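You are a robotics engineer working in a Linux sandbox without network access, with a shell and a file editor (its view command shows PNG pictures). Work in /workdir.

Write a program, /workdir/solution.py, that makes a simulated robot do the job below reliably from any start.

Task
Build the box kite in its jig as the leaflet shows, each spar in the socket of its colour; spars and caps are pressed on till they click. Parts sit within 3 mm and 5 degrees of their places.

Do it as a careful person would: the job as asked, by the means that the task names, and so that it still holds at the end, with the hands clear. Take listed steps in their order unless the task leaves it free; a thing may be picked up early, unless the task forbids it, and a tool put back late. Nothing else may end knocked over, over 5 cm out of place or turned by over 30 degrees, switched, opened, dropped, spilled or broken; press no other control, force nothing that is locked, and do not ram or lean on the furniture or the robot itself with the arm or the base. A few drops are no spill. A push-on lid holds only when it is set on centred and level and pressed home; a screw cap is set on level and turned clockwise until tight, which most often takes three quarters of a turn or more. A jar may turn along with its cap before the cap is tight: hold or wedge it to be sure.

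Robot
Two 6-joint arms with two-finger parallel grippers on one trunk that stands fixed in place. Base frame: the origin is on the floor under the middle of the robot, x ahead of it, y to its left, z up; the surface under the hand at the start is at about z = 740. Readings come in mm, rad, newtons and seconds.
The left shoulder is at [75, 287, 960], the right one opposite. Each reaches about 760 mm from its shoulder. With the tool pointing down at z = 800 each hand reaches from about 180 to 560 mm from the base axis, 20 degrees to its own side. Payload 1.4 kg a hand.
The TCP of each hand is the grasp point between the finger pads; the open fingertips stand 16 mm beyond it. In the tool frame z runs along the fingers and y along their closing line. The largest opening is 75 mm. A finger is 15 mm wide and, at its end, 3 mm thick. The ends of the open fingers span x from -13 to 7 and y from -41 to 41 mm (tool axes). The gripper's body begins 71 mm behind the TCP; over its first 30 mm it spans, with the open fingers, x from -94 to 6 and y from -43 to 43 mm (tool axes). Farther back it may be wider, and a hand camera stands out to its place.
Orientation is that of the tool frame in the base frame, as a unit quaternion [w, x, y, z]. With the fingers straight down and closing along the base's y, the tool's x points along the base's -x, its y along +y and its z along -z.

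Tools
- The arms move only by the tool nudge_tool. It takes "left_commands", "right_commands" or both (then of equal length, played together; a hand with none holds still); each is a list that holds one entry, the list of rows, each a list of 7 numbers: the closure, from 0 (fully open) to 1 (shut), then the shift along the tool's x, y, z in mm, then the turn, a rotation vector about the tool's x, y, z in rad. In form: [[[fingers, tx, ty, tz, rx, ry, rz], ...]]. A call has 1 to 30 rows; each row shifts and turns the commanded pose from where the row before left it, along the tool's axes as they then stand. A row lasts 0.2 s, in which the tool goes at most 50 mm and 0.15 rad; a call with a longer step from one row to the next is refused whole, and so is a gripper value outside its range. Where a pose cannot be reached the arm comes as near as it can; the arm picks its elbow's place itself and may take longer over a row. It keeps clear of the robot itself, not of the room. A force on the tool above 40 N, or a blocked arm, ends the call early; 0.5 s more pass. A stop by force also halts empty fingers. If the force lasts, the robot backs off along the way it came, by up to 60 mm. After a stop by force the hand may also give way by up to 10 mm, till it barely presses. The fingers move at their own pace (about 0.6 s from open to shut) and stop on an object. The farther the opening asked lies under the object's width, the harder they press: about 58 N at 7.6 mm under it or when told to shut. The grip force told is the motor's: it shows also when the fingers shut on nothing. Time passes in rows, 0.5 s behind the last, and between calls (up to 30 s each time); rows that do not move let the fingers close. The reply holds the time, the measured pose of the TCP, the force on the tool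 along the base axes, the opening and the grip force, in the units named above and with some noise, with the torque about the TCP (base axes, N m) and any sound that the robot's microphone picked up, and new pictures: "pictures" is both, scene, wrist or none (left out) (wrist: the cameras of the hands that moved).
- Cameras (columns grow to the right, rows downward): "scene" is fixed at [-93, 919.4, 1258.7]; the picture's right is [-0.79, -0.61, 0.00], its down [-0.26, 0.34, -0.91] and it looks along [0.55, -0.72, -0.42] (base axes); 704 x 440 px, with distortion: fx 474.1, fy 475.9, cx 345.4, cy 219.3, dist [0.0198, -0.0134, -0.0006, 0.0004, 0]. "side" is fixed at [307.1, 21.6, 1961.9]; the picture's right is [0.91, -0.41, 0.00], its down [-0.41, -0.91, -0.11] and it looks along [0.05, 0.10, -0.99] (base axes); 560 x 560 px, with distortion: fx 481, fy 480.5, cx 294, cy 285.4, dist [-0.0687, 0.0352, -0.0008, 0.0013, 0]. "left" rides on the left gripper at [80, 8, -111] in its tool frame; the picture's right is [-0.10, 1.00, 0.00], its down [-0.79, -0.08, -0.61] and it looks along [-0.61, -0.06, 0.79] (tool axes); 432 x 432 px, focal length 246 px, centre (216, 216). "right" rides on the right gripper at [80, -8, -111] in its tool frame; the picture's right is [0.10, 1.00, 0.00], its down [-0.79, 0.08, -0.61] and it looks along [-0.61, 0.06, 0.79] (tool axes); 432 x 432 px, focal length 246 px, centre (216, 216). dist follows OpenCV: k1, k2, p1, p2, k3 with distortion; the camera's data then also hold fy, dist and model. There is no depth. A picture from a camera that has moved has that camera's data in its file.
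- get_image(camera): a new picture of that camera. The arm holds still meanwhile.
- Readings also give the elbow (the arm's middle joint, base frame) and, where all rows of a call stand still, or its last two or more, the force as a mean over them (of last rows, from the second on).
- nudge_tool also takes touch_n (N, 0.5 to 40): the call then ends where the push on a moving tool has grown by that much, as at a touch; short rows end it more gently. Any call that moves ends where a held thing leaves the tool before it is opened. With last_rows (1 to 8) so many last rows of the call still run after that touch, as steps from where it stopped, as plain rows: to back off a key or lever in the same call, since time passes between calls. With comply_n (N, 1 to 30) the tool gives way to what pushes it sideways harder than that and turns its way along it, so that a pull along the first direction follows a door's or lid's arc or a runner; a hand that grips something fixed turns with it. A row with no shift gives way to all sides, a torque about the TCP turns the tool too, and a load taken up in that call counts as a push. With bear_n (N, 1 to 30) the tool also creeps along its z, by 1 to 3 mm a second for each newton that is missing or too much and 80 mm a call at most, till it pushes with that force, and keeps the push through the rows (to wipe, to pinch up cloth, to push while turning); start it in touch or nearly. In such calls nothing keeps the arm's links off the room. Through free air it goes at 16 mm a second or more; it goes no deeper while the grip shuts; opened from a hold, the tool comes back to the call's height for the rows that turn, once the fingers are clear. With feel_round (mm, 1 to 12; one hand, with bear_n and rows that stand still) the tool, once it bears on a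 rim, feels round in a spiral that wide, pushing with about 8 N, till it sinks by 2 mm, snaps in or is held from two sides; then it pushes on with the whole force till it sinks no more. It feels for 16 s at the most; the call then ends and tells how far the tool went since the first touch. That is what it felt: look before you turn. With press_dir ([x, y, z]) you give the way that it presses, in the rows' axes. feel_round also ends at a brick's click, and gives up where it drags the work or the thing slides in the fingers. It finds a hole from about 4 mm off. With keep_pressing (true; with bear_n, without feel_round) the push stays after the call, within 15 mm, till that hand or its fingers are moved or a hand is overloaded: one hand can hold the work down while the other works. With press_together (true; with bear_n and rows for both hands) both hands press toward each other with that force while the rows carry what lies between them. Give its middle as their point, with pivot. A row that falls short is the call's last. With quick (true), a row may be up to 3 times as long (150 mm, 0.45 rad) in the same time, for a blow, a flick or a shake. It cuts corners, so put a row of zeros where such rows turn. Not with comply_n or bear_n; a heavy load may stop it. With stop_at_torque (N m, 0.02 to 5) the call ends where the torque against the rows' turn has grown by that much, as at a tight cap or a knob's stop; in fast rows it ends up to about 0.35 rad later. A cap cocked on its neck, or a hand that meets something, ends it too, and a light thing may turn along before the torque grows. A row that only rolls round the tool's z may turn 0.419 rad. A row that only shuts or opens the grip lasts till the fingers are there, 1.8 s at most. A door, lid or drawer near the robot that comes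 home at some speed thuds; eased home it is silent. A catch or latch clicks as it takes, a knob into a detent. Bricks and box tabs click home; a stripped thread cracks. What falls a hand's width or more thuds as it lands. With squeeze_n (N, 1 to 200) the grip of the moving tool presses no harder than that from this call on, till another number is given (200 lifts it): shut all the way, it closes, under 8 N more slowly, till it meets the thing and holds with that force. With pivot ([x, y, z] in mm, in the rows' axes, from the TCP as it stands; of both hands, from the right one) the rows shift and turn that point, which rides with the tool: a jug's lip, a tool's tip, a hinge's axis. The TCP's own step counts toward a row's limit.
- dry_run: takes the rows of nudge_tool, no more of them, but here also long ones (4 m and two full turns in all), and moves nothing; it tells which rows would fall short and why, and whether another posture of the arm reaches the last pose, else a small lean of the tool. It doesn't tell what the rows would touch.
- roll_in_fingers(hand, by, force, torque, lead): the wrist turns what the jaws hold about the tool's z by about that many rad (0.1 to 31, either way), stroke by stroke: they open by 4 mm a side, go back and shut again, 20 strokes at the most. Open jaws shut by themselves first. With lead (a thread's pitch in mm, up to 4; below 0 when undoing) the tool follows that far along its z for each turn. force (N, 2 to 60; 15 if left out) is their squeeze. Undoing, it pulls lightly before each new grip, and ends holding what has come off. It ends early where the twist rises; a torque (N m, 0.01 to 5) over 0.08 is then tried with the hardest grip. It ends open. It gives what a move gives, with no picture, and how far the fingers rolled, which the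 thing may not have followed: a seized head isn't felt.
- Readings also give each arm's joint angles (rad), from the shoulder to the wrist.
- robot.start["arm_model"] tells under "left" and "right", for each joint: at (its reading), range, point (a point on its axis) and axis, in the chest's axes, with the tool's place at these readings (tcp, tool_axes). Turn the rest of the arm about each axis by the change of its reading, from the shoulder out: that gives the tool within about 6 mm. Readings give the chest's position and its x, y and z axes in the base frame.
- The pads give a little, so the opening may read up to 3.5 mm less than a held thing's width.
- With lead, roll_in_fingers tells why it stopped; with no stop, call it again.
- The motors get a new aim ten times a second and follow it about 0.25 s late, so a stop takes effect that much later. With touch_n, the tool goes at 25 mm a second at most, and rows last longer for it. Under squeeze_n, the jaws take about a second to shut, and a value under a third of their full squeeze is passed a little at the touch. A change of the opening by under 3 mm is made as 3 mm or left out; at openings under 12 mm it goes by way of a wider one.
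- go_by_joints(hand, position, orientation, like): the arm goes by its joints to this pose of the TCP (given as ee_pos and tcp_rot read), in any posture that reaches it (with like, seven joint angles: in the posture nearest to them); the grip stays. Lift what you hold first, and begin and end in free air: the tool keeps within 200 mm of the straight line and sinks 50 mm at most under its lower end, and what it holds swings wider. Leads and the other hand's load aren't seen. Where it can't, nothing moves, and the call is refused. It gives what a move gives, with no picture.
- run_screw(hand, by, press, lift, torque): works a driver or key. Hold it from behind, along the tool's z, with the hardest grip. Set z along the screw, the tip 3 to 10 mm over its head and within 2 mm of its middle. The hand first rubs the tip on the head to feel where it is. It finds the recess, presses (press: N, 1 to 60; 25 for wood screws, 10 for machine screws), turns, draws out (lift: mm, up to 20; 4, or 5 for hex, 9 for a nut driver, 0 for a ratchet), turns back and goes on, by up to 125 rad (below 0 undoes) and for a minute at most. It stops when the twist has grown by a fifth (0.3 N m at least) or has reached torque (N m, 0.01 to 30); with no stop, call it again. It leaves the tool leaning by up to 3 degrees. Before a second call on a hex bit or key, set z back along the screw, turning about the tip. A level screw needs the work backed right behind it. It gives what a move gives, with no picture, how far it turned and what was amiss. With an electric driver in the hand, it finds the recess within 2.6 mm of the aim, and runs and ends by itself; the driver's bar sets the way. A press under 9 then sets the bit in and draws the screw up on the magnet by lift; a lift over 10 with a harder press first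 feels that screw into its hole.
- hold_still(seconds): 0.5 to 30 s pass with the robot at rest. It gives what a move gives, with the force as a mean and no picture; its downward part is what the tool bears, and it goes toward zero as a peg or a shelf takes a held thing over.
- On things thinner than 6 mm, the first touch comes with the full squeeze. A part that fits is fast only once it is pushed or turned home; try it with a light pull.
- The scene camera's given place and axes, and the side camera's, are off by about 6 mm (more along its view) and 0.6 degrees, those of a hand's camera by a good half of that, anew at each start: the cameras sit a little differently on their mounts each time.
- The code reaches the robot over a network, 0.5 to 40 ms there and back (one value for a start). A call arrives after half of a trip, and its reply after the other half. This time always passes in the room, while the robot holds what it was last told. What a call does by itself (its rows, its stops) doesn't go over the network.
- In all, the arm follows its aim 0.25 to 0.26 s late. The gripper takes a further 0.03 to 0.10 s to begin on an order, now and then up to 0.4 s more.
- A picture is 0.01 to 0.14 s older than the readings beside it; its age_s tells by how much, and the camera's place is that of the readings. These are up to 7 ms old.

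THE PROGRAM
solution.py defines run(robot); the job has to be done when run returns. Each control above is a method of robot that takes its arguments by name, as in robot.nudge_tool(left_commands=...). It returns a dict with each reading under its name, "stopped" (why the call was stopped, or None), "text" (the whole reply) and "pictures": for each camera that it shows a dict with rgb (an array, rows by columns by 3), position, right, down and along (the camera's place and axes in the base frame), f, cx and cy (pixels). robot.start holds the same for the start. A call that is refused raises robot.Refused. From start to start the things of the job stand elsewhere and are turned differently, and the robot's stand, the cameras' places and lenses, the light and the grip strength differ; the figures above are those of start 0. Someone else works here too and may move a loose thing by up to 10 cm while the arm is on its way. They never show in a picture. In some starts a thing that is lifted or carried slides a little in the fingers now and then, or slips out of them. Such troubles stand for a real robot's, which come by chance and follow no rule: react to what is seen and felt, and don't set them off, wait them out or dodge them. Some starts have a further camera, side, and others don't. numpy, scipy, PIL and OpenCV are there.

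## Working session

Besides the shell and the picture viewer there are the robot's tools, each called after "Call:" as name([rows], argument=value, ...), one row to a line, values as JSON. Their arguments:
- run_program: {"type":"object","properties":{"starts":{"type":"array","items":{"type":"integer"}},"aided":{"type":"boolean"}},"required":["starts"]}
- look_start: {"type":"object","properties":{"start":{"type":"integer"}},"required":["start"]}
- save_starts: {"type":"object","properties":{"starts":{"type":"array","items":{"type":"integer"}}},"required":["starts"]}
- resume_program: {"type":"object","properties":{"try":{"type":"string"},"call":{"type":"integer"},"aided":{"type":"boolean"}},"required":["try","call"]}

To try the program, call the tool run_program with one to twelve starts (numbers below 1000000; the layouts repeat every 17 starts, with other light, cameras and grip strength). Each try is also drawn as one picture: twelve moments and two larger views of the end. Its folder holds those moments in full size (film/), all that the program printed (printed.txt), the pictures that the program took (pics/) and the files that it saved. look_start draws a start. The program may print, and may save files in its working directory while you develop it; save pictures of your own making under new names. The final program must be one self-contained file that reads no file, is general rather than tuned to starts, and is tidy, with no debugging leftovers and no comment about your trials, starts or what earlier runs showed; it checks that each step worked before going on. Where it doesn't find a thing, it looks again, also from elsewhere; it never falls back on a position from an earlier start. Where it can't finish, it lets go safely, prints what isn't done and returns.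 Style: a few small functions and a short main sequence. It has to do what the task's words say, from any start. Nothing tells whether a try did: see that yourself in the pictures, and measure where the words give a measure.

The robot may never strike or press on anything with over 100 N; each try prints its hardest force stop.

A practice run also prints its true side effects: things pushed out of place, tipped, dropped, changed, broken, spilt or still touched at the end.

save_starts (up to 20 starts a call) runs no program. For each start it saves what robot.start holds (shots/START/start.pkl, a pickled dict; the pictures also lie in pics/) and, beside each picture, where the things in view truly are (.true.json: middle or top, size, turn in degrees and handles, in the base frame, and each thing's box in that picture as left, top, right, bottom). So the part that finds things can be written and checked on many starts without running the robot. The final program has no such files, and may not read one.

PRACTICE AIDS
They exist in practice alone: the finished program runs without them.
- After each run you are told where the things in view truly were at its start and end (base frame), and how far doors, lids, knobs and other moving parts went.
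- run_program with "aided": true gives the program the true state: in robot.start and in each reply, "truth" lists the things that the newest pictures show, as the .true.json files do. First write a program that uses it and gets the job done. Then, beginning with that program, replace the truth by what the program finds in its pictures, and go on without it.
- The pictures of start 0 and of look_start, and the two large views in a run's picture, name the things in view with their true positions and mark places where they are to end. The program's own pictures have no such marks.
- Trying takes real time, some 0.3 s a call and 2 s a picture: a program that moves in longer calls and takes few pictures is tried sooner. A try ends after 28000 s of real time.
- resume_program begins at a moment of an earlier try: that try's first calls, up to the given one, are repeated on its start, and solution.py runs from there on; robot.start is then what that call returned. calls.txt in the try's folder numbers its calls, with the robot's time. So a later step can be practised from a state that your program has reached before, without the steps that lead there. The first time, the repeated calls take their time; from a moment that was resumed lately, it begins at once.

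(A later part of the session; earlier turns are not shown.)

```bash
cd /workdir; ls -la runs/033_start18 runs/033_start20 runs/033_start21; tail -40 runs/033_start20/log.txt; tail -5 runs/033_start20/calls.txt
```

```text
runs/033_start18:
total 3548
drwxr-xr-x  2 agent agent    4096 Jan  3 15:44 .
drwxr-xr-x 71 agent agent    4096 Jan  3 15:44 ..
-rw-r--r--  1 agent agent    7417 Jan  1  1970 calls.txt
-rw-r--r--  1 agent agent 1500097 Jan  1  1970 film.png
-rw-r--r--  1 agent agent    6599 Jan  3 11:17 log.txt
-rw-r--r--  1 agent agent 2006072 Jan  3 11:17 marks.pkl
-rw-r--r--  1 agent agent     761 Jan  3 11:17 printed.txt
-rw-r--r--  1 agent agent   91150 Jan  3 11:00 solution.py

runs/033_start20:
total 1656
drwxr-xr-x  2 agent agent    4096 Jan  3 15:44 .
drwxr-xr-x 71 agent agent    4096 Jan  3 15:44 ..
-rw-r--r--  1 agent agent    6932 Jan  1  1970 calls.txt
-rw-r--r--  1 agent agent 1574599 Jan  1  1970 film.png
-rw-r--r--  1 agent agent    4168 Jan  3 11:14 log.txt
-rw-r--r--  1 agent agent       0 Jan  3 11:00 printed.txt
-rw-r--r--  1 agent agent   91150 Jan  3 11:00 solution.py

runs/033_start21:
total 9388
drwxr-xr-x  2 agent agent    4096 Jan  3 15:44 .
drwxr-xr-x 71 agent agent    4096 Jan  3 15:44 ..
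-rw-r--r--  1 agent agent   26439 Jan  1  1970 calls.txt
-rw-r--r--  1 agent agent 1611809 Jan  1  1970 film.png
-rw-r--r--  1 agent agent   15128 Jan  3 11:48 log.txt
-rw-r--r--  1 agent agent 7847489 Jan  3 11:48 marks.pkl
-rw-r--r--  1 agent agent     438 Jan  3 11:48 printed.txt
-rw-r--r--  1 agent agent   91150 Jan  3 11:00 solution.py
  relook 3 [-1.6  0.5  1.2] [ 0.  -0.  -1.3] 0.82 435 [-1.4  0.7  1.3] 0.84 163
1.1   at [-1.1  0.2 -0.2  0.2 -0.  -0.1] gap 5.0 [ 1.5  0.6 -1.4  0.   0.2 -0.1] -0 1 -2 -0 -0 lifted 5.0
  sight 3 grip [ 1.3 -0.2  0.2  0.3  0.1  0.5] 0.93 429 kite [-0.5  0.6 -0.2 -0.1  0.1 -0. ] 0.87 693 rel [-6.5 -2.6 13.  -0.1  0.9 -0.7] true ([481.0, 127.0, 911.0], 1, -40.0)
2.3 3.9 3.4 0.3   in [  0.    0.5 -17. ]
  down [0.1 0.8 0.7]
  [128] heard: snap
  push 9 True [-1.7 -0.9 -4.9] [1.4, 0.8, 6.7] 5.0
  confirm 2 [0.  0.9 1.6] 0.88 346 ([485.0, 130.0, 881.0], 0, -39.0)
MARK spar 1 call 137 wall 530 cpu 71
green spar right -3.88 [589. -69. 876.] [ 65.  -65.  -17.5] [ -8.  -1. 226.] 50.0
  relook 3 [-0.9  0.1 -0.9] [-0.1  0.   1. ] 0.79 377 [-0.7  0.1 -1.2] 0.82 158
2.5 2.2   at [-2.2  0.4 -0.   0.2 -0.3  0.1] gap 4.8 [-0.7  0.2 -0.2  0.2  0.1 -0. ] -0 3 2 1 -1 lifted 4.8
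  sight 3 grip [-1.5 -0.5  1.3 -0.2  0.3  0.1] 0.95 336 kite [ 0.1  0.9 -0.8 -0.1 -0.1  0. ] 0.83 1052 rel [ 0.4 -2.7 17.8 -0.   0.4 -0.2] true ([484.0, -2.0, 916.0], 0, -95.0)
3.5 4.6 1.4 1.3 1.7 3.0   in [  0.2  -0.4 -16.1]
  down [ 0.2 -0.4  1.4]
  [191] heard: snap
  push 18 True [-2.7 -0.8 -5.9] [3.4, 4.0, 17.5] 4.8
  confirm 2 [-0.1  0.4  0.7] 0.83 472 ([485.0, -1.0, 881.0], 0, -95.0)
MARK spar 2 call 202 wall 647 cpu 78
red spar right -2.81 [ 608. -109.  876.] [-65.   65.  -17.5] [ -8.  -1. 226.] 50.0
  relook 3 [-0.1  1.2  1.2] [0.  0.1 0. ] 0.84 413 [0.4 0.9 1.8] 0.85 167
1.5   at [ 0.4 -1.4 -0.5  0.  -0.1 -0.1] gap 5.0 [ 2.2 -1.  -0.9  0.   0.3 -0.1] -0 2 1 1 1 lifted 5.0
  sight 3 grip [ 3.1 -0.1  1.5  0.  -0.  -0.3] 0.75 420 kite [ 0.2  0.2  0.8 -0.1 -0.  -0.2] 0.88 1141 rel [-1.9 -4.5 11.1 -0.6  0.1  0.1] true ([354.0, 127.0, 911.0], 1, -63.0)
3.4 1.2 2.0 1.2 2.2 1.5   in [-0.  -1.2 -5.6]
  push 4 False [-2.4 -2.6 -2.4] [0.0, 0.8, 2.2] 5.0
  down [-1.5 -1.8 -0.4]
  [250] heard: snap
  push 12 True [-3.2 -1.7 -6.5] [0.0, -0.7, 9.4] 5.0
  confirm 2 [-0.6  0.3  1.4] 0.85 399 ([354.0, 130.0, 881.0], 0, -63.0)
MARK spar 3 call 260 wall 759 cpu 82
yellow spar right -2.41 [ 649. -187.  875.] [-65.  -65.  -17.5] [ -9.   2. 225.] 60.0
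  relook 3 [-3.8  2.2  1.9] [-0.4 -0.2  0.1] 0.84 424 [-3.5  2.   2.2] 0.83 146
1.4   at [ 1.2 -0.6 -0.3  0.3  0.2 -0.4] gap 5.0 [ 1.8 -0.4 -0.5  0.3  0.3 -0. ] -0 2 0 3 -2 lifted 5.0
  sight 3 grip [ 0.8  0.4  1.1 -0.4  0.1 -0.1] 0.91 474 kite [ 0.3  0.5 -0.9 -0.  -0.1  0.2] 0.87 1380 rel [-0.   0.5 16.7 -0.   0.2  0.4] true ([355.0, 0.0, 915.0], 0, -70.0)
0.3   in [  0.6   0.7 -16.5]
  down [0.9 0.9 1.1]
  [297] heard: snap
  push 15 True [-0.6  1.  -4. ] [-0.7, 3.0, 18.1] 5.0
  confirm 2 [ 1.3 -0.1  0.8] 0.83 483 ([356.0, 0.0, 881.0], 0, -70.0)
MARK spar 4 call 308 wall 855 cpu 88
304 853.4 s nudge_tool
305 857.5 s nudge_tool
306 862.4 s nudge_tool
307 865.8 s nudge_tool
308 866.5 s nudge_tool
```

```bash
cd /workdir; wc -l src/*.py; cat src/10_poses.py src/20_solids.py src/30_shapes.py
```

```text
  130 src/10_poses.py
  106 src/20_solids.py
  106 src/30_shapes.py
  139 src/40_seeing.py
   88 src/45_search.py
  144 src/50_arm.py
  159 src/60_bench.py
   95 src/65_calibrate.py
  106 src/70_find.py
  196 src/75_planning.py
  215 src/80_handling.py
  145 src/90_main.py
 1629 total
"""Builds the box kite in its jig.

The arms first learn their own errors by looking at the jig.  Every part is then
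found in the hand cameras' pictures, fetched, lined up under the eye of the other
hand, put on and checked.  Lengths are in mm and angles in rad.
"""
import collections
import contextlib
import copy
import itertools

import cv2
import numpy as np
from numpy.linalg import inv, norm
from scipy import ndimage
from scipy.optimize import least_squares
from scipy.spatial import ConvexHull
from scipy.spatial.transform import Rotation


class Trouble(Exception):
    """A step did not work out."""


class NoWay(Trouble):
    """An arm cannot get to where it should."""


# ---------------------------------------------------------------- poses

def shift(x=0.0, y=0.0, z=0.0):
    """Poses (4 x 4) that shift; arrays give stacks of poses."""
    steps = np.stack(np.broadcast_arrays(x, y, z), -1)
    poses = np.tile(np.eye(4), steps.shape[:-1] + (1, 1))
    poses[..., :3, 3] = steps
    return poses


def turn(axis, angle):
    """Poses that turn about the axis 'x', 'y' or 'z'."""
    i, j = {'x': (1, 2), 'y': (2, 0), 'z': (0, 1)}[axis]
    poses = np.tile(np.eye(4), np.shape(angle) + (1, 1))
    poses[..., i, i] = poses[..., j, j] = np.cos(angle)
    poses[..., j, i], poses[..., i, j] = np.sin(angle), -np.sin(angle)
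    return poses


def from_step(step):
    """The pose for a shift and a rotation vector."""
    pose = shift(*step[:3])
    pose[:3, :3] = Rotation.from_rotvec(step[3:]).as_matrix()
    return pose


def as_step(pose):
    """The shift and rotation vector of a pose."""
    return np.concatenate([pose[..., :3, 3], Rotation.from_matrix(pose[..., :3, :3]).as_rotvec()], -1)


def apply(pose, points):
    """Points (n x 3) carried along by a pose or by each of a stack of poses."""
    return np.atleast_2d(points) @ pose[..., :3, :3].swapaxes(-1, -2) + pose[..., None, :3, 3]


def place(pose):
    return pose[..., :3, 3]


def unit(vectors):
    return vectors / np.maximum(norm(vectors, axis=-1, keepdims=True), 1e-9)


def eased(a, b, count):
    """Steps from a to b that start and end gently."""
    return a + np.multiply.outer((1 - np.cos(np.linspace(0, np.pi, count + 1)[1:])) / 2, b - a)


def grid(*ranges):
    """Every combination of the ranges' values, as one flat array for each range."""
    return [values.ravel() for values in np.meshgrid(*ranges, indexing='ij')]


# ---------------------------------------------------------------- arm geometry

SIDES = {'left': 1, 'right': -1}
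UPPER_ARM, FOREARM, WRIST, HAND = 264.0, (-60.0, 0.0, 245.0), 73.9, (44.1, 0.0, 166.4)
JOINT_AXES = np.array([[0, 0, 1], [0, 1, 0], [0, 1, 0], [0, 1, 0], [-1, 0, 0], [0, 0, -1.0]])
JOINT_LOW = np.array([-2.0, -1.53, 0.34, -1.53, -1.53, -2.05])
JOINT_HIGH = np.array([2.0, 2.05, 2.65, 1.53, 1.53, 2.05])
LINK_MASSES = {1: (1.47, (0, 0, 130)), 2: (0.98, (-54, 0, 122)), 3: (0.47, (-15, 0, 55)),
               4: (0.4, (0, 0, 35)), 5: (0.5, (10, 0, 80))}


def link_poses(base, joints):
    """The poses of an arm's six links and of its tool."""
    q = np.moveaxis(joints, -1, 0)
    steps = [base @ turn('z', q[0]), shift(20) @ turn('y', q[1]), shift(z=UPPER_ARM) @ turn('y', q[2]),
             shift(*FOREARM) @ turn('y', q[3]), shift(z=WRIST) @ turn('x', -q[4]), turn('z', -q[5]),
             shift(*HAND)]
    return list(itertools.accumulate(steps, np.matmul))


def joints_for(base, tool):
    """The joint angles for tool poses, elbow up; a pose too far away leaves the elbow straight."""
    wrist = inv(base) @ tool @ inv(shift(*HAND))
    x, y, z = np.moveaxis(place(wrist), -1, 0)
    heading = np.arctan2(y, x)
    rest = turn('z', -heading) @ wrist
    pitch = np.arctan2(rest[..., 0, 2], rest[..., 2, 2]) % (2 * np.pi)
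    out, up = np.hypot(x, y) - 20 - WRIST * np.sin(pitch), z - WRIST * np.cos(pitch)
    fore = norm(FOREARM)
    bend = np.arccos(np.clip((out**2 + up**2 - UPPER_ARM**2 - fore**2) / (2 * UPPER_ARM * fore), -1, 1))
    shoulder = np.arctan2(out, up) - np.arctan2(fore * np.sin(bend), UPPER_ARM + fore * np.cos(bend))
    elbow = bend - np.arctan2(FOREARM[0], FOREARM[2])
    return np.stack([heading, shoulder, elbow, pitch - shoulder - elbow,
                     np.arcsin(np.clip(rest[..., 1, 2], -1, 1)),
                     -np.arctan2(rest[..., 1, 0], rest[..., 1, 1])], -1)


def joint_torques(links, point, force):
    """What a force (N) at a point puts on each joint, in N m."""
    levers = [np.cross(link[..., :3, :3] @ axis, point - place(link)) for link, axis in zip(links, JOINT_AXES)]
    return (np.stack(levers, -2) * np.asarray(force)[..., None, :]).sum(-1) / 1000


def weight_torques(joints):
    """What the arm's own weight puts on each joint."""
    links = link_poses(np.eye(4), joints)
    return sum(joint_torques(links, apply(links[k], middle)[..., 0, :], (0, 0, -9.81 * mass)) * (np.arange(6) <= k)
               for k, (mass, middle) in LINK_MASSES.items())
# ---------------------------------------------------------------- solids

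class Solid:
    """A convex piece of a thing.  Its outline is sought in pictures only if it has a material."""

    def __init__(self, corners, material=None):
        self.corners, self.material = np.array(corners, float), material
        hull = ConvexHull(self.corners)
        self.faces = np.unique(hull.equations.round(5), axis=0)
        self.middle = self.corners.mean(0)
        self.radius = norm(self.corners - self.middle, axis=1).max()
        edges = []
        for i, k in np.ndindex(hull.neighbors.shape):
            j = hull.neighbors[i, k]
            if material and j > i and hull.equations[i, :3] @ hull.equations[j, :3] < 0.9999:
                a, b = self.corners[np.delete(hull.simplices[i], k)]
                count = max(1, int(norm(b - a) / 2.5))
                edges += [(a + (b - a) * (n + 0.5) / count, unit(b - a), hull.equations[i, :3], hull.equations[j, :3])
                          for n in range(count)]
        self.edges = np.reshape(edges, (-1, 4, 3))

    def outline(self, eye):
        """The edge samples (point, direction, two face normals) that bound the solid as the eye sees it."""
        facing = np.einsum('nij,nj->ni', self.edges[:, 2:], eye - self.edges[:, 0]) > 0
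        return self.edges[facing[:, 0] != facing[:, 1]]

    def distance(self, points):
        """How far points lie outside, at the least."""
        return (self.faces[:, :3] @ points.T + self.faces[:, 3:]).max(0)

    def hides(self, eye, points, grow):
        """Which points the solid, grown by so much, hides from the eye."""
        height = self.faces[:, :3] @ eye + self.faces[:, 3] - grow
        slope = (points - eye) @ self.faces[:, :3].T + 1e-12
        crossing = -height / slope
        return np.where(slope < 0, crossing, 0).max(1, initial=0) < np.where(slope > 0, crossing, 1).min(1, initial=1)


def lathe(profile, material=None, at=(0, 0)):
    """A solid turned about an upright axis, from (radius, z) pairs."""
    angles = np.linspace(0, 2 * np.pi, 20 if material else 10, endpoint=False)
    return Solid([(at[0] + r * np.cos(a), at[1] + r * np.sin(a), z) for r, z in profile for a in angles], material)


def rod(radius, low, high, material=None, at=(0, 0)):
    return lathe([(radius, low), (radius, high)], material, at)


def block(x, y, z, material=None, yaw=0.0):
    """A box between pairs of bounds, turned about z."""
    return Solid(apply(turn('z', yaw), list(itertools.product(x, y, z))), material)


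class Thing:
    """Solids that move together.  The pose is None while it isn't known."""

    def __init__(self, name, solids, pose=None):
        self.name, self.solids, self.pose = name, solids, pose
        self.corners = np.vstack([solid.corners for solid in solids])
        self.low, self.high = self.corners.min(0), self.corners.max(0)

    def at(self, pose):
        """A copy of the thing in another pose."""
        twin = copy.copy(self)
        twin.pose = pose
        return twin

    def distance(self, points, far):
        """How far points lie from the thing; only roughly where that is more than far."""
        back = inv(self.pose)
        local = back[:3, :3] @ points.T + back[:3, 3:]
        gaps = np.maximum(self.low[:, None] - local, local - self.high[:, None]).max(0)
        near = gaps < far
        if near.any():
            gaps[near] = np.min([solid.distance(local.T[near]) for solid in self.solids], 0)
        return gaps

    def hides(self, eye, points, grow):
        back = inv(self.pose)
        eye, points = apply(back, eye)[0], apply(back, points)
        rays, hidden = unit(points - eye), np.zeros(len(points), bool)
        for solid in self.solids:
            way = solid.middle - eye
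            near = way @ way - np.maximum(rays @ way, 0)**2 < (solid.radius + grow)**2
            if near.any():
                hidden[near] |= solid.hides(eye, points[near], grow)
        return hidden

    def outline(self, eye):
        """Points on the outline, the edge's direction and the outward direction at each, and their materials."""
        local_eye = apply(inv(self.pose), eye)[0]
        pieces = [solid.outline(local_eye) for solid in self.solids]
        materials = np.repeat([solid.material or '' for solid in self.solids], [len(piece) for piece in pieces])
        edges = np.concatenate(pieces) @ self.pose[:3, :3].T
        return edges[:, 0] + place(self.pose), edges[:, 1], edges[:, 2] + edges[:, 3], materials

    def probes(self):
        """Points inside the thing, each with its material and a weight, by which to recognise it."""
        found = []
        for solid in self.solids:
            if solid.material not in (None, 'board'):
                length = np.ptp(solid.corners[:, 2])
                found += [(solid.middle + (0, 0, z * length), solid.material, 0.3 if solid.material == 'pale' else 1.0)
                          for z in ((-0.38, 0.38) if length > 40 else (0,))]
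        total = sum(weight for _, _, weight in found)
        return [(point, material, weight / total) for point, material, weight in found]
# ---------------------------------------------------------------- the kit and the hands
# A part's origin is the middle of the end that goes on first, with z up as in the finished kite.
# The jig's origin lies between the mouths of the four sockets.

TABLE_Z, SOCKET_Z, SOCKET_DEPTH = 740.0, 770.0, 17.5
CORNERS = {'red': (-65, 65), 'blue': (65, 65), 'green': (65, -65), 'yellow': (-65, -65)}
HEIGHTS = {'spar': 257.0, 'cell': 75.0, 'tube': 60.0, 'cross': 16.0, 'cap': 21.0}
FRAMES = ('cell', 'cross')                                     # the kinds that go over all four spars
QUARTERS = np.arange(4) * np.pi / 2


def cross_bars(top):
    """The bars of a cross.  It is their lit top faces that stand out in pictures."""
    return [bar for yaw in QUARTERS + np.pi / 4 for bar in (block((9, 85), (-5, 5), (top - 0.1, top), 'pale', yaw),
                                                           block((9, 85), (-4.8, 4.8), (top - 6, top - 0.2), None, yaw))]


def jig_solids():
    return ([rod(8.33, -14.5, 0, colour, at) for colour, at in CORNERS.items()] + cross_bars(-4)
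            + [rod(10.45, -12, -1.8, 'black'), block((-90.1, 90.1), (-90.1, 90.1), (-14.7, -14.6), 'board'),
               block((-89, 89), (-89, 89), (-30, -15))])


def spar_solids(colour):
    return [lathe([(3, 0), (4.1, 1.5), (4.1, 18)], colour), rod(3.7, 10, 79, colour), rod(3.6, 79, 209, 'pale'),
            rod(3.7, 209, 253, colour), lathe([(3.6, 253), (3.6, 255), (2.5, 257)], 'pale')]


def cell_solids(colour):
    return ([rod(6.8, 0.5, 75, colour, at) for at in CORNERS.values()]
            + [block((64.3, 65.5), (-59, 59), (4, 73), colour, yaw) for yaw in QUARTERS])


def tube_solids(_):
    return [rod(6.8, 0.5, 60, 'pale')]


def cross_solids(_):
    return ([rod(8, 0.5, 15.5, 'black', at) for at in CORNERS.values()] + [rod(10.5, 3, 15.5, 'black')]
            + cross_bars(11))


def cap_solids(_):
    return [lathe([(7.55, 0), (7.55, 14.7), (6.5, 18.2), (3.8, 20.3), (1, 21)], 'black')]


def rack_solids():
    return [block((-40, 40), (-100, 100), (0, 8), 'dark'), block((-12, 12), (-90, 90), (8, 56), 'dark')]


def board_solids():
    return [block((-83, 27), (-100, 100), (0, 8), 'dark')] + [rod(3.5, 8, 24, at=(0, y)) for y in (-66, -22, 22, 66)]


def finger_piece(sections):
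    """Part of a finger from sections: z, back x, front x, how far the back recedes, thickness at the front."""
    return Solid([corner for z, back, front, recess, thick in sections
                  for corner in ((back, recess, z), (back, recess + 1.2, z), (front, 0, z), (front, thick, z))], 'black')


def limb(a, b, radius):
    """A rounded bar, and a row of balls (middle, radius) that fills it."""
    ways = unit(np.array([way for way in itertools.product((-1, 0, 1), repeat=3) if any(way)]))
    count = int(np.ceil(norm(np.subtract(b, a)) / max(radius, 4))) + 1
    return Solid(np.vstack([a + radius * ways, b + radius * ways])), np.c_[np.linspace(a, b, count), [radius] * count]


FINGER_SECTIONS = [(15.3, -5, 4.3, 0.1, 2.3), (13.3, -8.6, 7, 0.1, 2.3), (-12.7, -29.8, 7, 0.7, 6.9),
                   (-26.5, -43, 7, 1.9, 12.7), (-54.4, -70, 7, 2, 24.2), (-68, -90, 7, 4, 24.5)]
FINGER = Thing('finger', [finger_piece(FINGER_SECTIONS[a:b]) for a, b in ((0, 3), (2, 4), (3, 6))])
FINGER_BALLS = np.vstack([limb(*bar)[1] for bar in (
    ((5, 1.5, 14), (5, 4, -12), 2), ((0, 1.5, 14), (-10, 3, -12), 2), ((-5, 1.5, 14), (-42, 1.5, -28), 2),
    ((-42, 3, -32), (-90, 4, -48), 4), ((2, 5, -14), (1, 19, -52), 6), ((-15, 5, -20), (-40, 10, -48), 6))])
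PALM = Thing('palm', [block((-94, 8), (-60, 60), (-82, -65)), block((-80, -8), (-48, 48), (-125, -82))])
# link, the ends of a bar in the link's frame, its radius
LIMBS = [(1, (0, 0, 0), (0, 0, 264), 45), (2, (0, 0, 0), (-60, 0, 60), 45), (2, (-60, 0, 60), (-60, 0, 245), 38),
         (3, (0, 0, 0), (0, 0, 74), 36), (3, (-30, 0, 74), (-62, 0, 74), 36), (5, (0, 0, 10), (0, 0, 75), 34),
         (6, (-20, 0, -120), (75, 0, -120), 12), (6, (84, -8, -117), (84, 8, -117), 16)]
PALM_BALLS = np.vstack([limb((x, -39, -68), (x, 39, -68), 15)[1] for x in np.linspace(-82, -5, 5)])
SHELF = Thing('shelf', [block((-120, 170), (-435, 435), (805, 870)), rod(50, 870, 1700, at=(-70, 0))], np.eye(4))
SHOULDERS = Thing('shoulders', [rod(70, 870, 1100, at=(60, y)) for y in (-300, 300)], np.eye(4))
TABLE = Thing('table', [block((210, 1000), (-1500, 1000), (700, TABLE_Z - 2))], np.eye(4))
KINDS = {'spar': spar_solids, 'cell': cell_solids, 'tube': tube_solids, 'cross': cross_solids, 'cap': cap_solids}


def finger_balls(gap):
    return np.vstack([(FINGER_BALLS + (0, gap / 2, 0, 0)) * (1, sign, 1, 1) for sign in (1, -1)])


class Part(Thing):
    """A loose part of the kite.  Its `seat` is its pose in the jig's frame, once it is built in."""

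    def __init__(self, kind, colour=None):
        super().__init__(colour + ' ' + kind if colour else kind, KINDS[kind](colour))
        self.kind, self.colour, self.height = kind, colour, HEIGHTS[kind]
        self.seat, self.clicked, self.last_seen, self.searches, self.failed_picks = None, False, None, 0, []
        points = np.concatenate([solid.edges[:, 0] for solid in self.solids])
        self.skin = points[np.unique((points / 8).round(), axis=0, return_index=True)[1]]

    @property
    def middle(self):
        return place(self.pose @ shift(z=self.height / 2))

    def lose(self):
        if self.pose is not None:
            self.last_seen, self.searches, self.pose, self.seat = self.middle, 0, None, None
```

```bash
cd /workdir; cat src/40_seeing.py src/45_search.py src/50_arm.py
```

```text
# ---------------------------------------------------------------- seeing

# log(R/G), log(G/B) and log brightness against the table's: the mean and the spread of each
MATERIALS = {
    'red': ((1.15, 0.1, -0.4), (0.38, 0.25, 1.5)), 'yellow': ((0.2, 1.4, 0.0), (0.12, 0.42, 1.2)),
    'green': ((-0.6, 0.55, -0.4), (0.28, 0.22, 1.2)), 'blue': ((-0.38, -0.58, -0.35), (0.25, 0.3, 1.2)),
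    'black': ((0.02, 0.03, -0.9), (0.1, 0.13, 0.55)), 'pale': ((0.165, 0.43, 0.27), (0.06, 0.09, 0.33)),
    'board': ((0.21, 0.42, 0.1), (0.06, 0.1, 0.35)), 'table': ((0.135, 0.29, -0.1), (0.06, 0.09, 0.6)),
    'dark': ((0.3, 0.23, -0.35), (0.08, 0.1, 0.45)), 'paper': ((0.02, 0.05, 0.6), (0.06, 0.08, 0.45))}


def likeness(tones, material):
    """How much tones look like a material, from 0 to 1."""
    mean, spread = MATERIALS[material]
    return np.exp(-0.5 * (((tones - np.float32(mean)) / np.float32(spread))**2).sum(-1))


def sample(image, pixels, how=cv2.INTER_LINEAR):
    return cv2.remap(image, pixels.astype(np.float32), None, how)


class View:
    """A hand camera's picture, with how the arms and the things stood when it was taken."""

    def __init__(self, arm, picture, arms):
        self.arm, self.rgb = arm, picture['rgb']
        self.focal, self.centre = picture['f'], np.array([picture['cx'], picture['cy']]) - 0.5
        self.stances = {each: (each.reading, each.play, each.gap) for each in arms}
        self.lab = cv2.cvtColor(self.rgb.astype(np.float32) / 255, cv2.COLOR_RGB2Lab)
        self.refresh()

    def refresh(self):
        """Works out again all that depends on the arms' calibration."""
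        joints = {arm: arm.true_joints(reading, play) for arm, (reading, play, _) in self.stances.items()}
        self.robot = [piece for arm in joints for piece in arm.body(joints[arm], self.stances[arm][2], arm is self.arm)]
        self.tool = link_poses(self.arm.base, joints[self.arm])[-1]
        self.camera = self.tool @ self.arm.mount
        red, green, blue = np.moveaxis(np.log(self.rgb / self.arm.cast + 6, dtype=np.float32), -1, 0)
        self.tones = np.stack([red - green, green - blue, (red + green + blue) / 3], -1)
        mean, spread = MATERIALS['table']
        wood = (abs(self.tones[..., :2] - mean[:2]) < spread[:2]).all(-1) & (self.tones[..., 2] > 3.7)
        self.tones[..., 2] -= np.percentile(self.tones[..., 2][wood], 60) if wood.sum() > 2000 else 4.8

    def project(self, points):
        local = apply(inv(self.camera), points)
        return local[:, :2] / np.maximum(local[:, 2:], 1e-3) * self.focal + self.centre

    def sees(self, points, things):
        """Which points are in the picture and hidden neither by the robot nor by these things."""
        pixels = self.project(points)
        seen = ((pixels > 3) & (pixels < np.array(self.rgb.shape[1::-1]) - 4)).all(1)
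        for thing, grow in [(piece, 1.5) for piece in self.robot] + [(thing, 0.4) for thing in things]:
            seen[seen] = ~thing.hides(place(self.camera), points[seen], grow)
        return seen

    def past(self, things):
        """A picture that is 1 where the camera looks past the robot and these things, and else 0."""
        rows, columns = self.rgb.shape[:2]
        down, right = grid(np.arange(3.5, rows, 8), np.arange(3.5, columns, 8))
        ends = apply(self.camera, 900 * np.c_[(np.c_[right, down] - self.centre) / self.focal, np.ones(len(down))])
        hidden = np.any([piece.hides(place(self.camera), ends, 5) for piece in self.robot + things], 0)
        return cv2.resize(np.float32(~hidden).reshape(rows // 8, -1), (columns, rows))

    def edges(self, thing, others, reach, slide):
        """Looks across the thing's visible outline, slid by some pixels, for edges of its colours.

        Gives the points, their outward directions in the picture, and rows of offsets with a score for each.
        """
        eye = place(self.camera)
        points, along, outward, materials = thing.outline(eye)
        seen = self.sees(points + 1.5 * unit(eye - points), others) & ~thing.hides(eye, points, -0.15)
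        points, along, outward, materials = points[seen], along[seen], outward[seen], materials[seen]
        steps = np.arange(-reach - 2, reach + 2.1, 0.5)
        if not len(points):
            return points, np.zeros((0, 2)), np.zeros((0, len(steps) - 8)), np.zeros((0, len(steps) - 8))
        pixels = self.project(points)
        lengthwise = unit(self.project(points + 0.1 * along) - pixels)
        across = lengthwise[:, ::-1] * (1, -1)
        across *= np.sign(((self.project(points + 0.1 * outward) - pixels) * across).sum(1))[:, None]
        lines = (pixels + slide)[:, None] + steps[:, None] * across[:, None]
        lab, tones = (sum(sample(image, lines + k * lengthwise[:, None], cv2.INTER_CUBIC) for k in (-1, 0, 1)) / 3
                      for image in (self.lab, self.tones))
        slope = norm((lab[:, 4:] + lab[:, 3:-1] - lab[:, 1:-3] - lab[:, :-4]) * (0.3, 0.5, 0.5), axis=2)
        before, here, after = slope[:, 1:-3], slope[:, 2:-2], slope[:, 3:-1]
        like = np.zeros(tones.shape[:2])
        for material in set(materials):
            like[materials == material] = likeness(tones[materials == material], material)
        inside, outside = np.maximum(like[:, :-8], like[:, 1:-7]), like[:, 8:]
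        scores = (here > before) * (here >= after) * np.clip((here - 1.5) / 6, 0, 1)
        scores *= 0.05 + 0.95 * np.sqrt(inside) * inside / (inside + outside + 0.02)
        offsets = steps[4:-4] + np.clip(0.25 * (before - after) / np.minimum(before - 2 * here + after, -1e-6), -1, 1)
        return points, across, offsets, scores

    def pull(self, points, across):
        """How many pixels along `across` each point's image goes for a millimetre along x, y and z."""
        local = apply(inv(self.camera), points)
        ways = np.c_[across, -(across * local[:, :2]).sum(1) / local[:, 2]] * self.focal / local[:, 2:]
        return ways @ self.camera[:3, :3].T


def fit(doubts, views, scene, reach=8.0, slack=0.7):
    """Moves things till their outlines lie on the edges in the views.

    A doubt is a thing, a frame, and how far the thing may be off along and round that frame's axes.  Each view
    may be off by `slack` pixels.  Each thing gets its `support`, the share of its outline that was found, `sighted`,
    the number of outline points in view, and its `doubt`, the covariance that is left in that frame.
    """
    starts = [thing.pose for thing, _, _ in doubts]
    scale = np.concatenate([spread for _, _, spread in doubts]
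                           + [(each, each, 0.2) for each in np.broadcast_to(slack, len(views))])
    first, state = 6 * len(doubts), np.zeros(len(scale))
    for span in [span for span in (reach, reach / 2, reach / 4) if span > 2] + [2.0]:
        rows = []
        for (i, (thing, frame, _)), (j, view) in itertools.product(enumerate(doubts), enumerate(views)):
            own = slice(first + 3 * j, first + 3 * j + 3)
            *slide, swell = state[own] * scale[own]
            points, across, offsets, scores = view.edges(thing, [t for t in scene if t is not thing], span, slide)
            pull = view.pull(points, across)
            effect = np.zeros((len(points), len(scale)))
            effect[:, 6 * i:6 * i + 3] = pull @ frame[:3, :3]
            effect[:, 6 * i + 3:6 * i + 6] = np.cross(points - place(frame), pull) @ frame[:3, :3]
            effect[:, own] = np.c_[across, np.ones(len(points))]
            rows.append((effect * scale, offsets - swell, scores, np.full(len(points), i),
                         np.full(len(points), 150 / (150 + len(points)))))
        effect, offsets, scores, owner, share = map(np.concatenate, zip(*rows))
        change = np.zeros(len(scale))
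        for width in np.geomspace(span / 2, max(span / 6, 0.6), 10):
            votes = scores * np.exp(-0.5 * ((offsets - (effect @ change)[:, None]) / width)**2)
            found = votes.sum(1) + 1e-9
            weighted = effect.T * share * found / (found + 0.3) / width**2
            information = weighted @ effect + np.eye(len(scale))
            change = np.linalg.solve(information, weighted @ ((votes * offsets).sum(1) / found) - state)
        state += change
        for i, (thing, frame, _) in enumerate(doubts):
            own = slice(6 * i, 6 * i + 6)
            thing.pose = frame @ from_step(state[own] * scale[own]) @ inv(frame) @ starts[i]
            thing.sighted = (owner == i).sum()
            thing.support = np.minimum(2.5 * found[owner == i], 1).sum() / (thing.sighted + 3)
            thing.doubt = (inv(information) * np.outer(scale, scale))[own, own]
# ---------------------------------------------------------------- searching the table

MAP_STEP = 3.0
MAP_X, MAP_Y = np.arange(190, 940, MAP_STEP), np.arange(-720, 720, MAP_STEP)


def read_map(values, points):
    cells = np.clip(np.rint((points[..., :2] - (MAP_X[0], MAP_Y[0])) / MAP_STEP).astype(int), 0, np.array(values.shape) - 1)
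    return values[cells[..., 0], cells[..., 1]]


def depth_inside(region):
    return MAP_STEP * (ndimage.distance_transform_edt(region) - ndimage.distance_transform_edt(~region))


class Evidence:
    """Maps of where, at some height over the table, the views agree on a material.  Known things are left out."""

    def __init__(self, views, known=()):
        self.views, self.maps = views, {}
        self.pictures = {None: [view.past([SHELF, *known]) for view in views]}

    def layers(self, material, height):
        """For each view its likeness to the material, laid out on the map, and how well it sees each place."""
        if material not in self.pictures:
            self.pictures[material] = [likeness(view.tones, material) for view in self.views]
        for view, like, clear in zip(self.views, self.pictures[material], self.pictures[None]):
            plane = inv(view.camera)[:3] @ [[0, MAP_STEP, MAP_X[0]], [MAP_STEP, 0, MAP_Y[0]], [0, 0, height], [0, 0, 1]]
            lens = np.array([[view.focal, 0, view.centre[0]], [0, view.focal, view.centre[1]], [0, 0, 1]])
            depth = np.float32(plane[2, 0] * np.arange(len(MAP_Y)) + plane[2, 1] * np.arange(len(MAP_X))[:, None]
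                               + plane[2, 2])
            like, clear = (cv2.warpPerspective(image, lens @ plane, depth.shape[::-1],
                                               flags=cv2.INTER_LINEAR | cv2.WARP_INVERSE_MAP) for image in (like, clear))
            yield like, clear * (depth > 60) * 400 / np.maximum(depth, 200)

    def map(self, material, height, tolerance):
        key = material, 4 * round(height / 4), tolerance
        if key not in self.maps:
            likes, weights = map(np.array, zip(*self.layers(material, key[1])))
            mean = (likes * weights).sum(0) / (weights.sum(0) + 0.7)
            mean = cv2.GaussianBlur(mean, (0, 0), 0.7) - cv2.blur(mean, (19, 19))
            self.maps[key] = ndimage.maximum_filter(mean, 1 + 2 * int(tolerance / MAP_STEP))
        return self.maps[key]

    def guesses(self, thing, rests, count, tolerance=3.0):
        """The likeliest poses of a thing, each one of the resting poses shifted over the table."""
        scores = np.zeros((len(rests), len(MAP_X), len(MAP_Y)), np.float32)
        for score, rest in zip(scores, rests):
            for point, material, weight in thing.probes():
                x, y, z = apply(rest, point)[0]
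                score += weight * cv2.warpAffine(self.map(material, z, tolerance),
                                                 np.array([[1, 0, -y / MAP_STEP], [0, 1, -x / MAP_STEP]]),
                                                 score.shape[::-1], flags=cv2.INTER_NEAREST)
            score[:] = cv2.GaussianBlur(score, (0, 0), 1)
        best = scores.max(0)
        peaks = np.argwhere((best == ndimage.maximum_filter(best, 9)) & (best > 0.03))
        peaks = sorted(peaks, key=lambda peak: -best[tuple(peak)])[:count]
        return [shift(MAP_X[i], MAP_Y[j]) @ rests[scores[:, i, j].argmax()] for i, j in peaks]


class Tabletop:
    """Where the table is, with steep hills for the arms to keep clear of wherever it shows something unknown."""

    name, pose, SLOPE, TOP = 'tabletop', np.eye(4), 2.5, TABLE_Z + 270

    def __init__(self, views, known):
        likes, weights = map(np.array, zip(*Evidence(views, known).layers('table', TABLE_Z)))
        patches = ndimage.label(ndimage.binary_opening(((likes - 0.5) * weights).sum(0) > 0.2, np.ones((5, 5))))[0]
        bare = np.argwhere((patches > 0) & (np.bincount(patches.ravel())[patches] > 400))
        table = cv2.fillConvexPoly(np.zeros(patches.shape, np.uint8), cv2.convexHull(bare[:, ::-1]), 1) > 0
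        strange = ndimage.uniform_filter(((0.35 - likes) * weights).sum(0), 3) > 0.1
        strange[:bare[:, 0].min() + 5] = False                                    # the floor before the table
        for cell in [thing for thing in known if 'cell' in thing.name]:           # it tints the table round it
            spots = np.c_[np.argwhere(strange) * MAP_STEP + (MAP_X[0], MAP_Y[0]), [cell.middle[2]] * strange.sum()]
            strange[strange] = cell.distance(spots, 50) > 50
        strange = ndimage.binary_opening(ndimage.binary_fill_holes(strange), np.ones((11, 11)))
        self.heights, self.depths = TABLE_Z + 15 + self.SLOPE * depth_inside(strange), depth_inside(table)

    def inland(self, points):
        """How far points lie inside the table's edges."""
        return read_map(self.depths, points)

    def distance(self, points, far):
        over = points[:, 2] - read_map(self.heights, points)
        return np.maximum(over / np.hypot(1, self.SLOPE), points[:, 2] - self.TOP)

    def hides(self, eye, points, grow):
        return np.zeros(len(points), bool)
# ---------------------------------------------------------------- an arm

CAMERA_MOUNTS = {'left': (80.3, 7.37, -111.8, -0.4967, -0.5475, 1.6015),
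                 'right': (80.8, -7.6, -110.7, -0.534, -0.484, 1.4153)}
OPEN = 75.0
EMPTY = 0.5                                                    # shut fingers that stand closer hold nothing
STIFFNESS = np.array([80, 80, 80, 10, 10, 10.0])               # N m a rad
FRICTION = np.array([5, 13, 11, 9, 8, 8]) / 1000               # how far a joint trails its command
PLAY = np.array([2.8, 2, 2, 1.7, 2.8, 1.5]) / 1000             # how far a link is free on either side of its motor
TAKE_UP = np.array([0.4, 0.2, 0.2, 0.2, 0.2, 0.2])             # N m that take up that play
SAG = np.array([0.7, 0.95, 0.6, 3, 3, 3]) / 1000               # rad a N m


class Arm:
    """An arm with what is known of its errors.  `joints` are the links' true angles, `reading` the motors'."""

    def __init__(self, robot, side):
        self.robot, self.side = robot, side
        self.given_base = self.base = shift(60, 300 * SIDES[side], 960)
        self.mount = from_step(CAMERA_MOUNTS[side])
        self.offsets, self.sag, self.friction, self.cast = np.zeros(6), SAG, FRICTION, np.ones(3)
        self.reading, self.play = np.zeros(6), np.zeros(6)
        self.opening, self.load, self.grip, self.clicked = OPEN, None, None, False
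        limbs = [(link, *limb(*bar)) for link, *bar in LIMBS]
        self.limbs = [(link, Thing(side + ' arm', [solid])) for link, solid, _ in limbs]
        self.limb_balls = [(link, balls[2 * (link == 1):] * (1, 1, 1, 1.22)) for link, _, balls in limbs + [(6, 0, PALM_BALLS)]]
        self.note(robot.start)

    def told_pose(self, reading):
        return link_poses(self.given_base, reading)[-1]

    def note(self, reply):
        """Takes in the readings of a reply."""
        tool = shift(*reply[self.side + '_ee_pos'])
        tool[:3, :3] = Rotation.from_quat(np.roll(reply[self.side + '_tcp_rot'], -1)).as_matrix()
        reading = joints_for(self.given_base, tool)
        self.play = np.clip(self.play + (reading - self.reading) / PLAY, -1, 1)
        self.reading, self.gap, self.reply = reading, reply[self.side + '_finger_gap'], reply

    def true_joints(self, reading, play):
        """The links' angles.  `play` tells, from -1 to 1, which way each motor has last turned."""
        torques = weight_torques(reading) - STIFFNESS * FRICTION * play
        return reading + self.offsets + self.sag * torques + PLAY * np.clip(torques / TAKE_UP, -1, 1)

    @property
    def joints(self):
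        return self.true_joints(self.reading, self.play)

    @property
    def tool(self):
        return link_poses(self.base, self.joints)[-1]

    def reach(self, tools):
        """The joint angles for tool poses, and how far these stay inside the joints' ranges."""
        joints = joints_for(self.base, tools)
        motors = joints - self.offsets
        return joints, np.minimum(motors - JOINT_LOW, JOINT_HIGH - motors).min(-1)

    def body(self, joints, gap, hand_only=False):
        """The arm as things that hide others and stand in the way."""
        links = link_poses(self.base, joints)
        hand = [FINGER.at(links[-1] @ np.diag([1, sign, 1, 1]) @ shift(y=gap / 2)) for sign in (1, -1)]
        return hand + [PALM.at(links[-1])] + [thing.at(links[link]) for link, thing in self.limbs if not hand_only]

    def balls(self, joints, gap):
        """The middles and radii of balls that fill the arm."""
        links, groups = link_poses(self.base, joints), [(6, finger_balls(gap))] + self.limb_balls
        return (np.concatenate([apply(links[link], balls[:, :3]) for link, balls in groups], -2),
                np.concatenate([balls[:, 3] for _, balls in groups]))

    def follow(self, path, forces=(0, 0, 0), **options):
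        """Goes through rows of joint angles, leading each joint by its friction and pushing with the forces."""
        path = np.array(path)
        links = link_poses(self.base, path)
        drags = []
        for joints in path:
            self.drag, self.aim = np.clip(self.drag + (joints - self.aim) / 0.001, -1, 1), joints
            drags.append(self.drag)
        motors = 2 * path - self.offsets - self.true_joints(path - self.offsets, np.array(drags))
        push = joint_torques(links, place(links[-1]), forces) * (1 / STIFFNESS + self.sag)
        commands = motors + push + self.trim + self.friction * drags
        self.send(self.told_pose(np.clip(commands, JOINT_LOW, JOINT_HIGH)), **options)

    def glide(self, path, gain=0.35):
        """Follows a path through free air, comes to rest, and learns from how far each joint fell short."""
        before = self.joints
        self.follow([*path, path[-1]])
        short = gain * np.clip(self.aim - self.joints, -0.01, 0.01) * (abs(self.aim - before) > 0.001)
        self.trim, self.friction = self.trim + 0.55 * short, self.friction + 0.45 * short * self.drag
        self.aim = self.joints

    def line(self, goal, step):
        """Joint angles that take the tool straight to a pose, in steps of about so many mm."""
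        start = link_poses(self.base, self.aim)[-1]
        move = as_step(inv(start) @ goal)
        count = int((norm(move[:3]) + 150 * norm(move[3:])) / step) + 2
        joints, room = self.reach(np.array([start @ from_step(part) for part in eased(0, move, count)]))
        if room.min() < -0.02:
            raise Trouble('the %s arm does not reach that far' % self.side)
        return joints

    def move(self, goal, step=8.0):
        self.glide(self.line(goal, step))

    def home_in(self, goal, way, points, within):
        """Comes to a pose along a direction, again and again, till these points of the tool arrive right in line."""
        for _ in range(6):
            self.move(shift(*np.multiply(way, -12)) @ goal, 3)
            self.glide(self.line(goal, 1.5), gain=0.5)
            off = norm(np.cross(apply(self.tool, points) - apply(goal, points), way), axis=1).max()
            print('%.1f' % off, end=' ')  # dev
            if not within < off < 7.5:
                break

    def fingers(self, opening, **options):
        self.opening = opening
        self.send([self.command] * 3, **options)

    def rest(self):
        """Tells the arm to stay where it is, so that its command is known again."""
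        self.command = self.told_pose(self.reading)
        turned = np.roll(Rotation.from_matrix(self.command[:3, :3]).as_quat(), 1)
        self.note(self.robot.go_by_joints(hand=self.side, position=place(self.command).tolist(), orientation=turned.tolist(),
                                          like=self.reply[self.side + '_joint angles']))
        self.aim, self.drag, self.trim = self.joints, np.zeros(6), np.zeros(6)

    def send(self, tools, **options):
        """Sends commanded tool poses as rows."""
        rows = []
        for tool in tools:
            step = as_step(inv(self.command) @ tool)
            count = int(max(norm(step[:3]) / 48, norm(step[3:]) / 0.14)) + 1
            for between in [self.command @ from_step(step * (k + 1) / count) for k in range(count)]:
                rows.append([float(1 - self.opening / OPEN), *as_step(inv(self.command) @ between).tolist()])
                self.command = between
        for first in range(0, len(rows), 30):
            self.note(self.robot.nudge_tool(**{self.side + '_commands': [rows[first:first + 30]]}, **options))
            self.clicked |= 'snap' in self.reply['text'] or 'click' in self.reply['text']
            if self.reply['stopped'] or 'out of reach' in self.reply['text']:
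                trouble = Trouble if self.reply['stopped'] else NoWay
                self.rest()
                raise trouble('the %s arm was stopped' % self.side)
            if self.load and self.gap < EMPTY:
                raise Trouble('the %s is no longer in the hand' % self.load.name)
```

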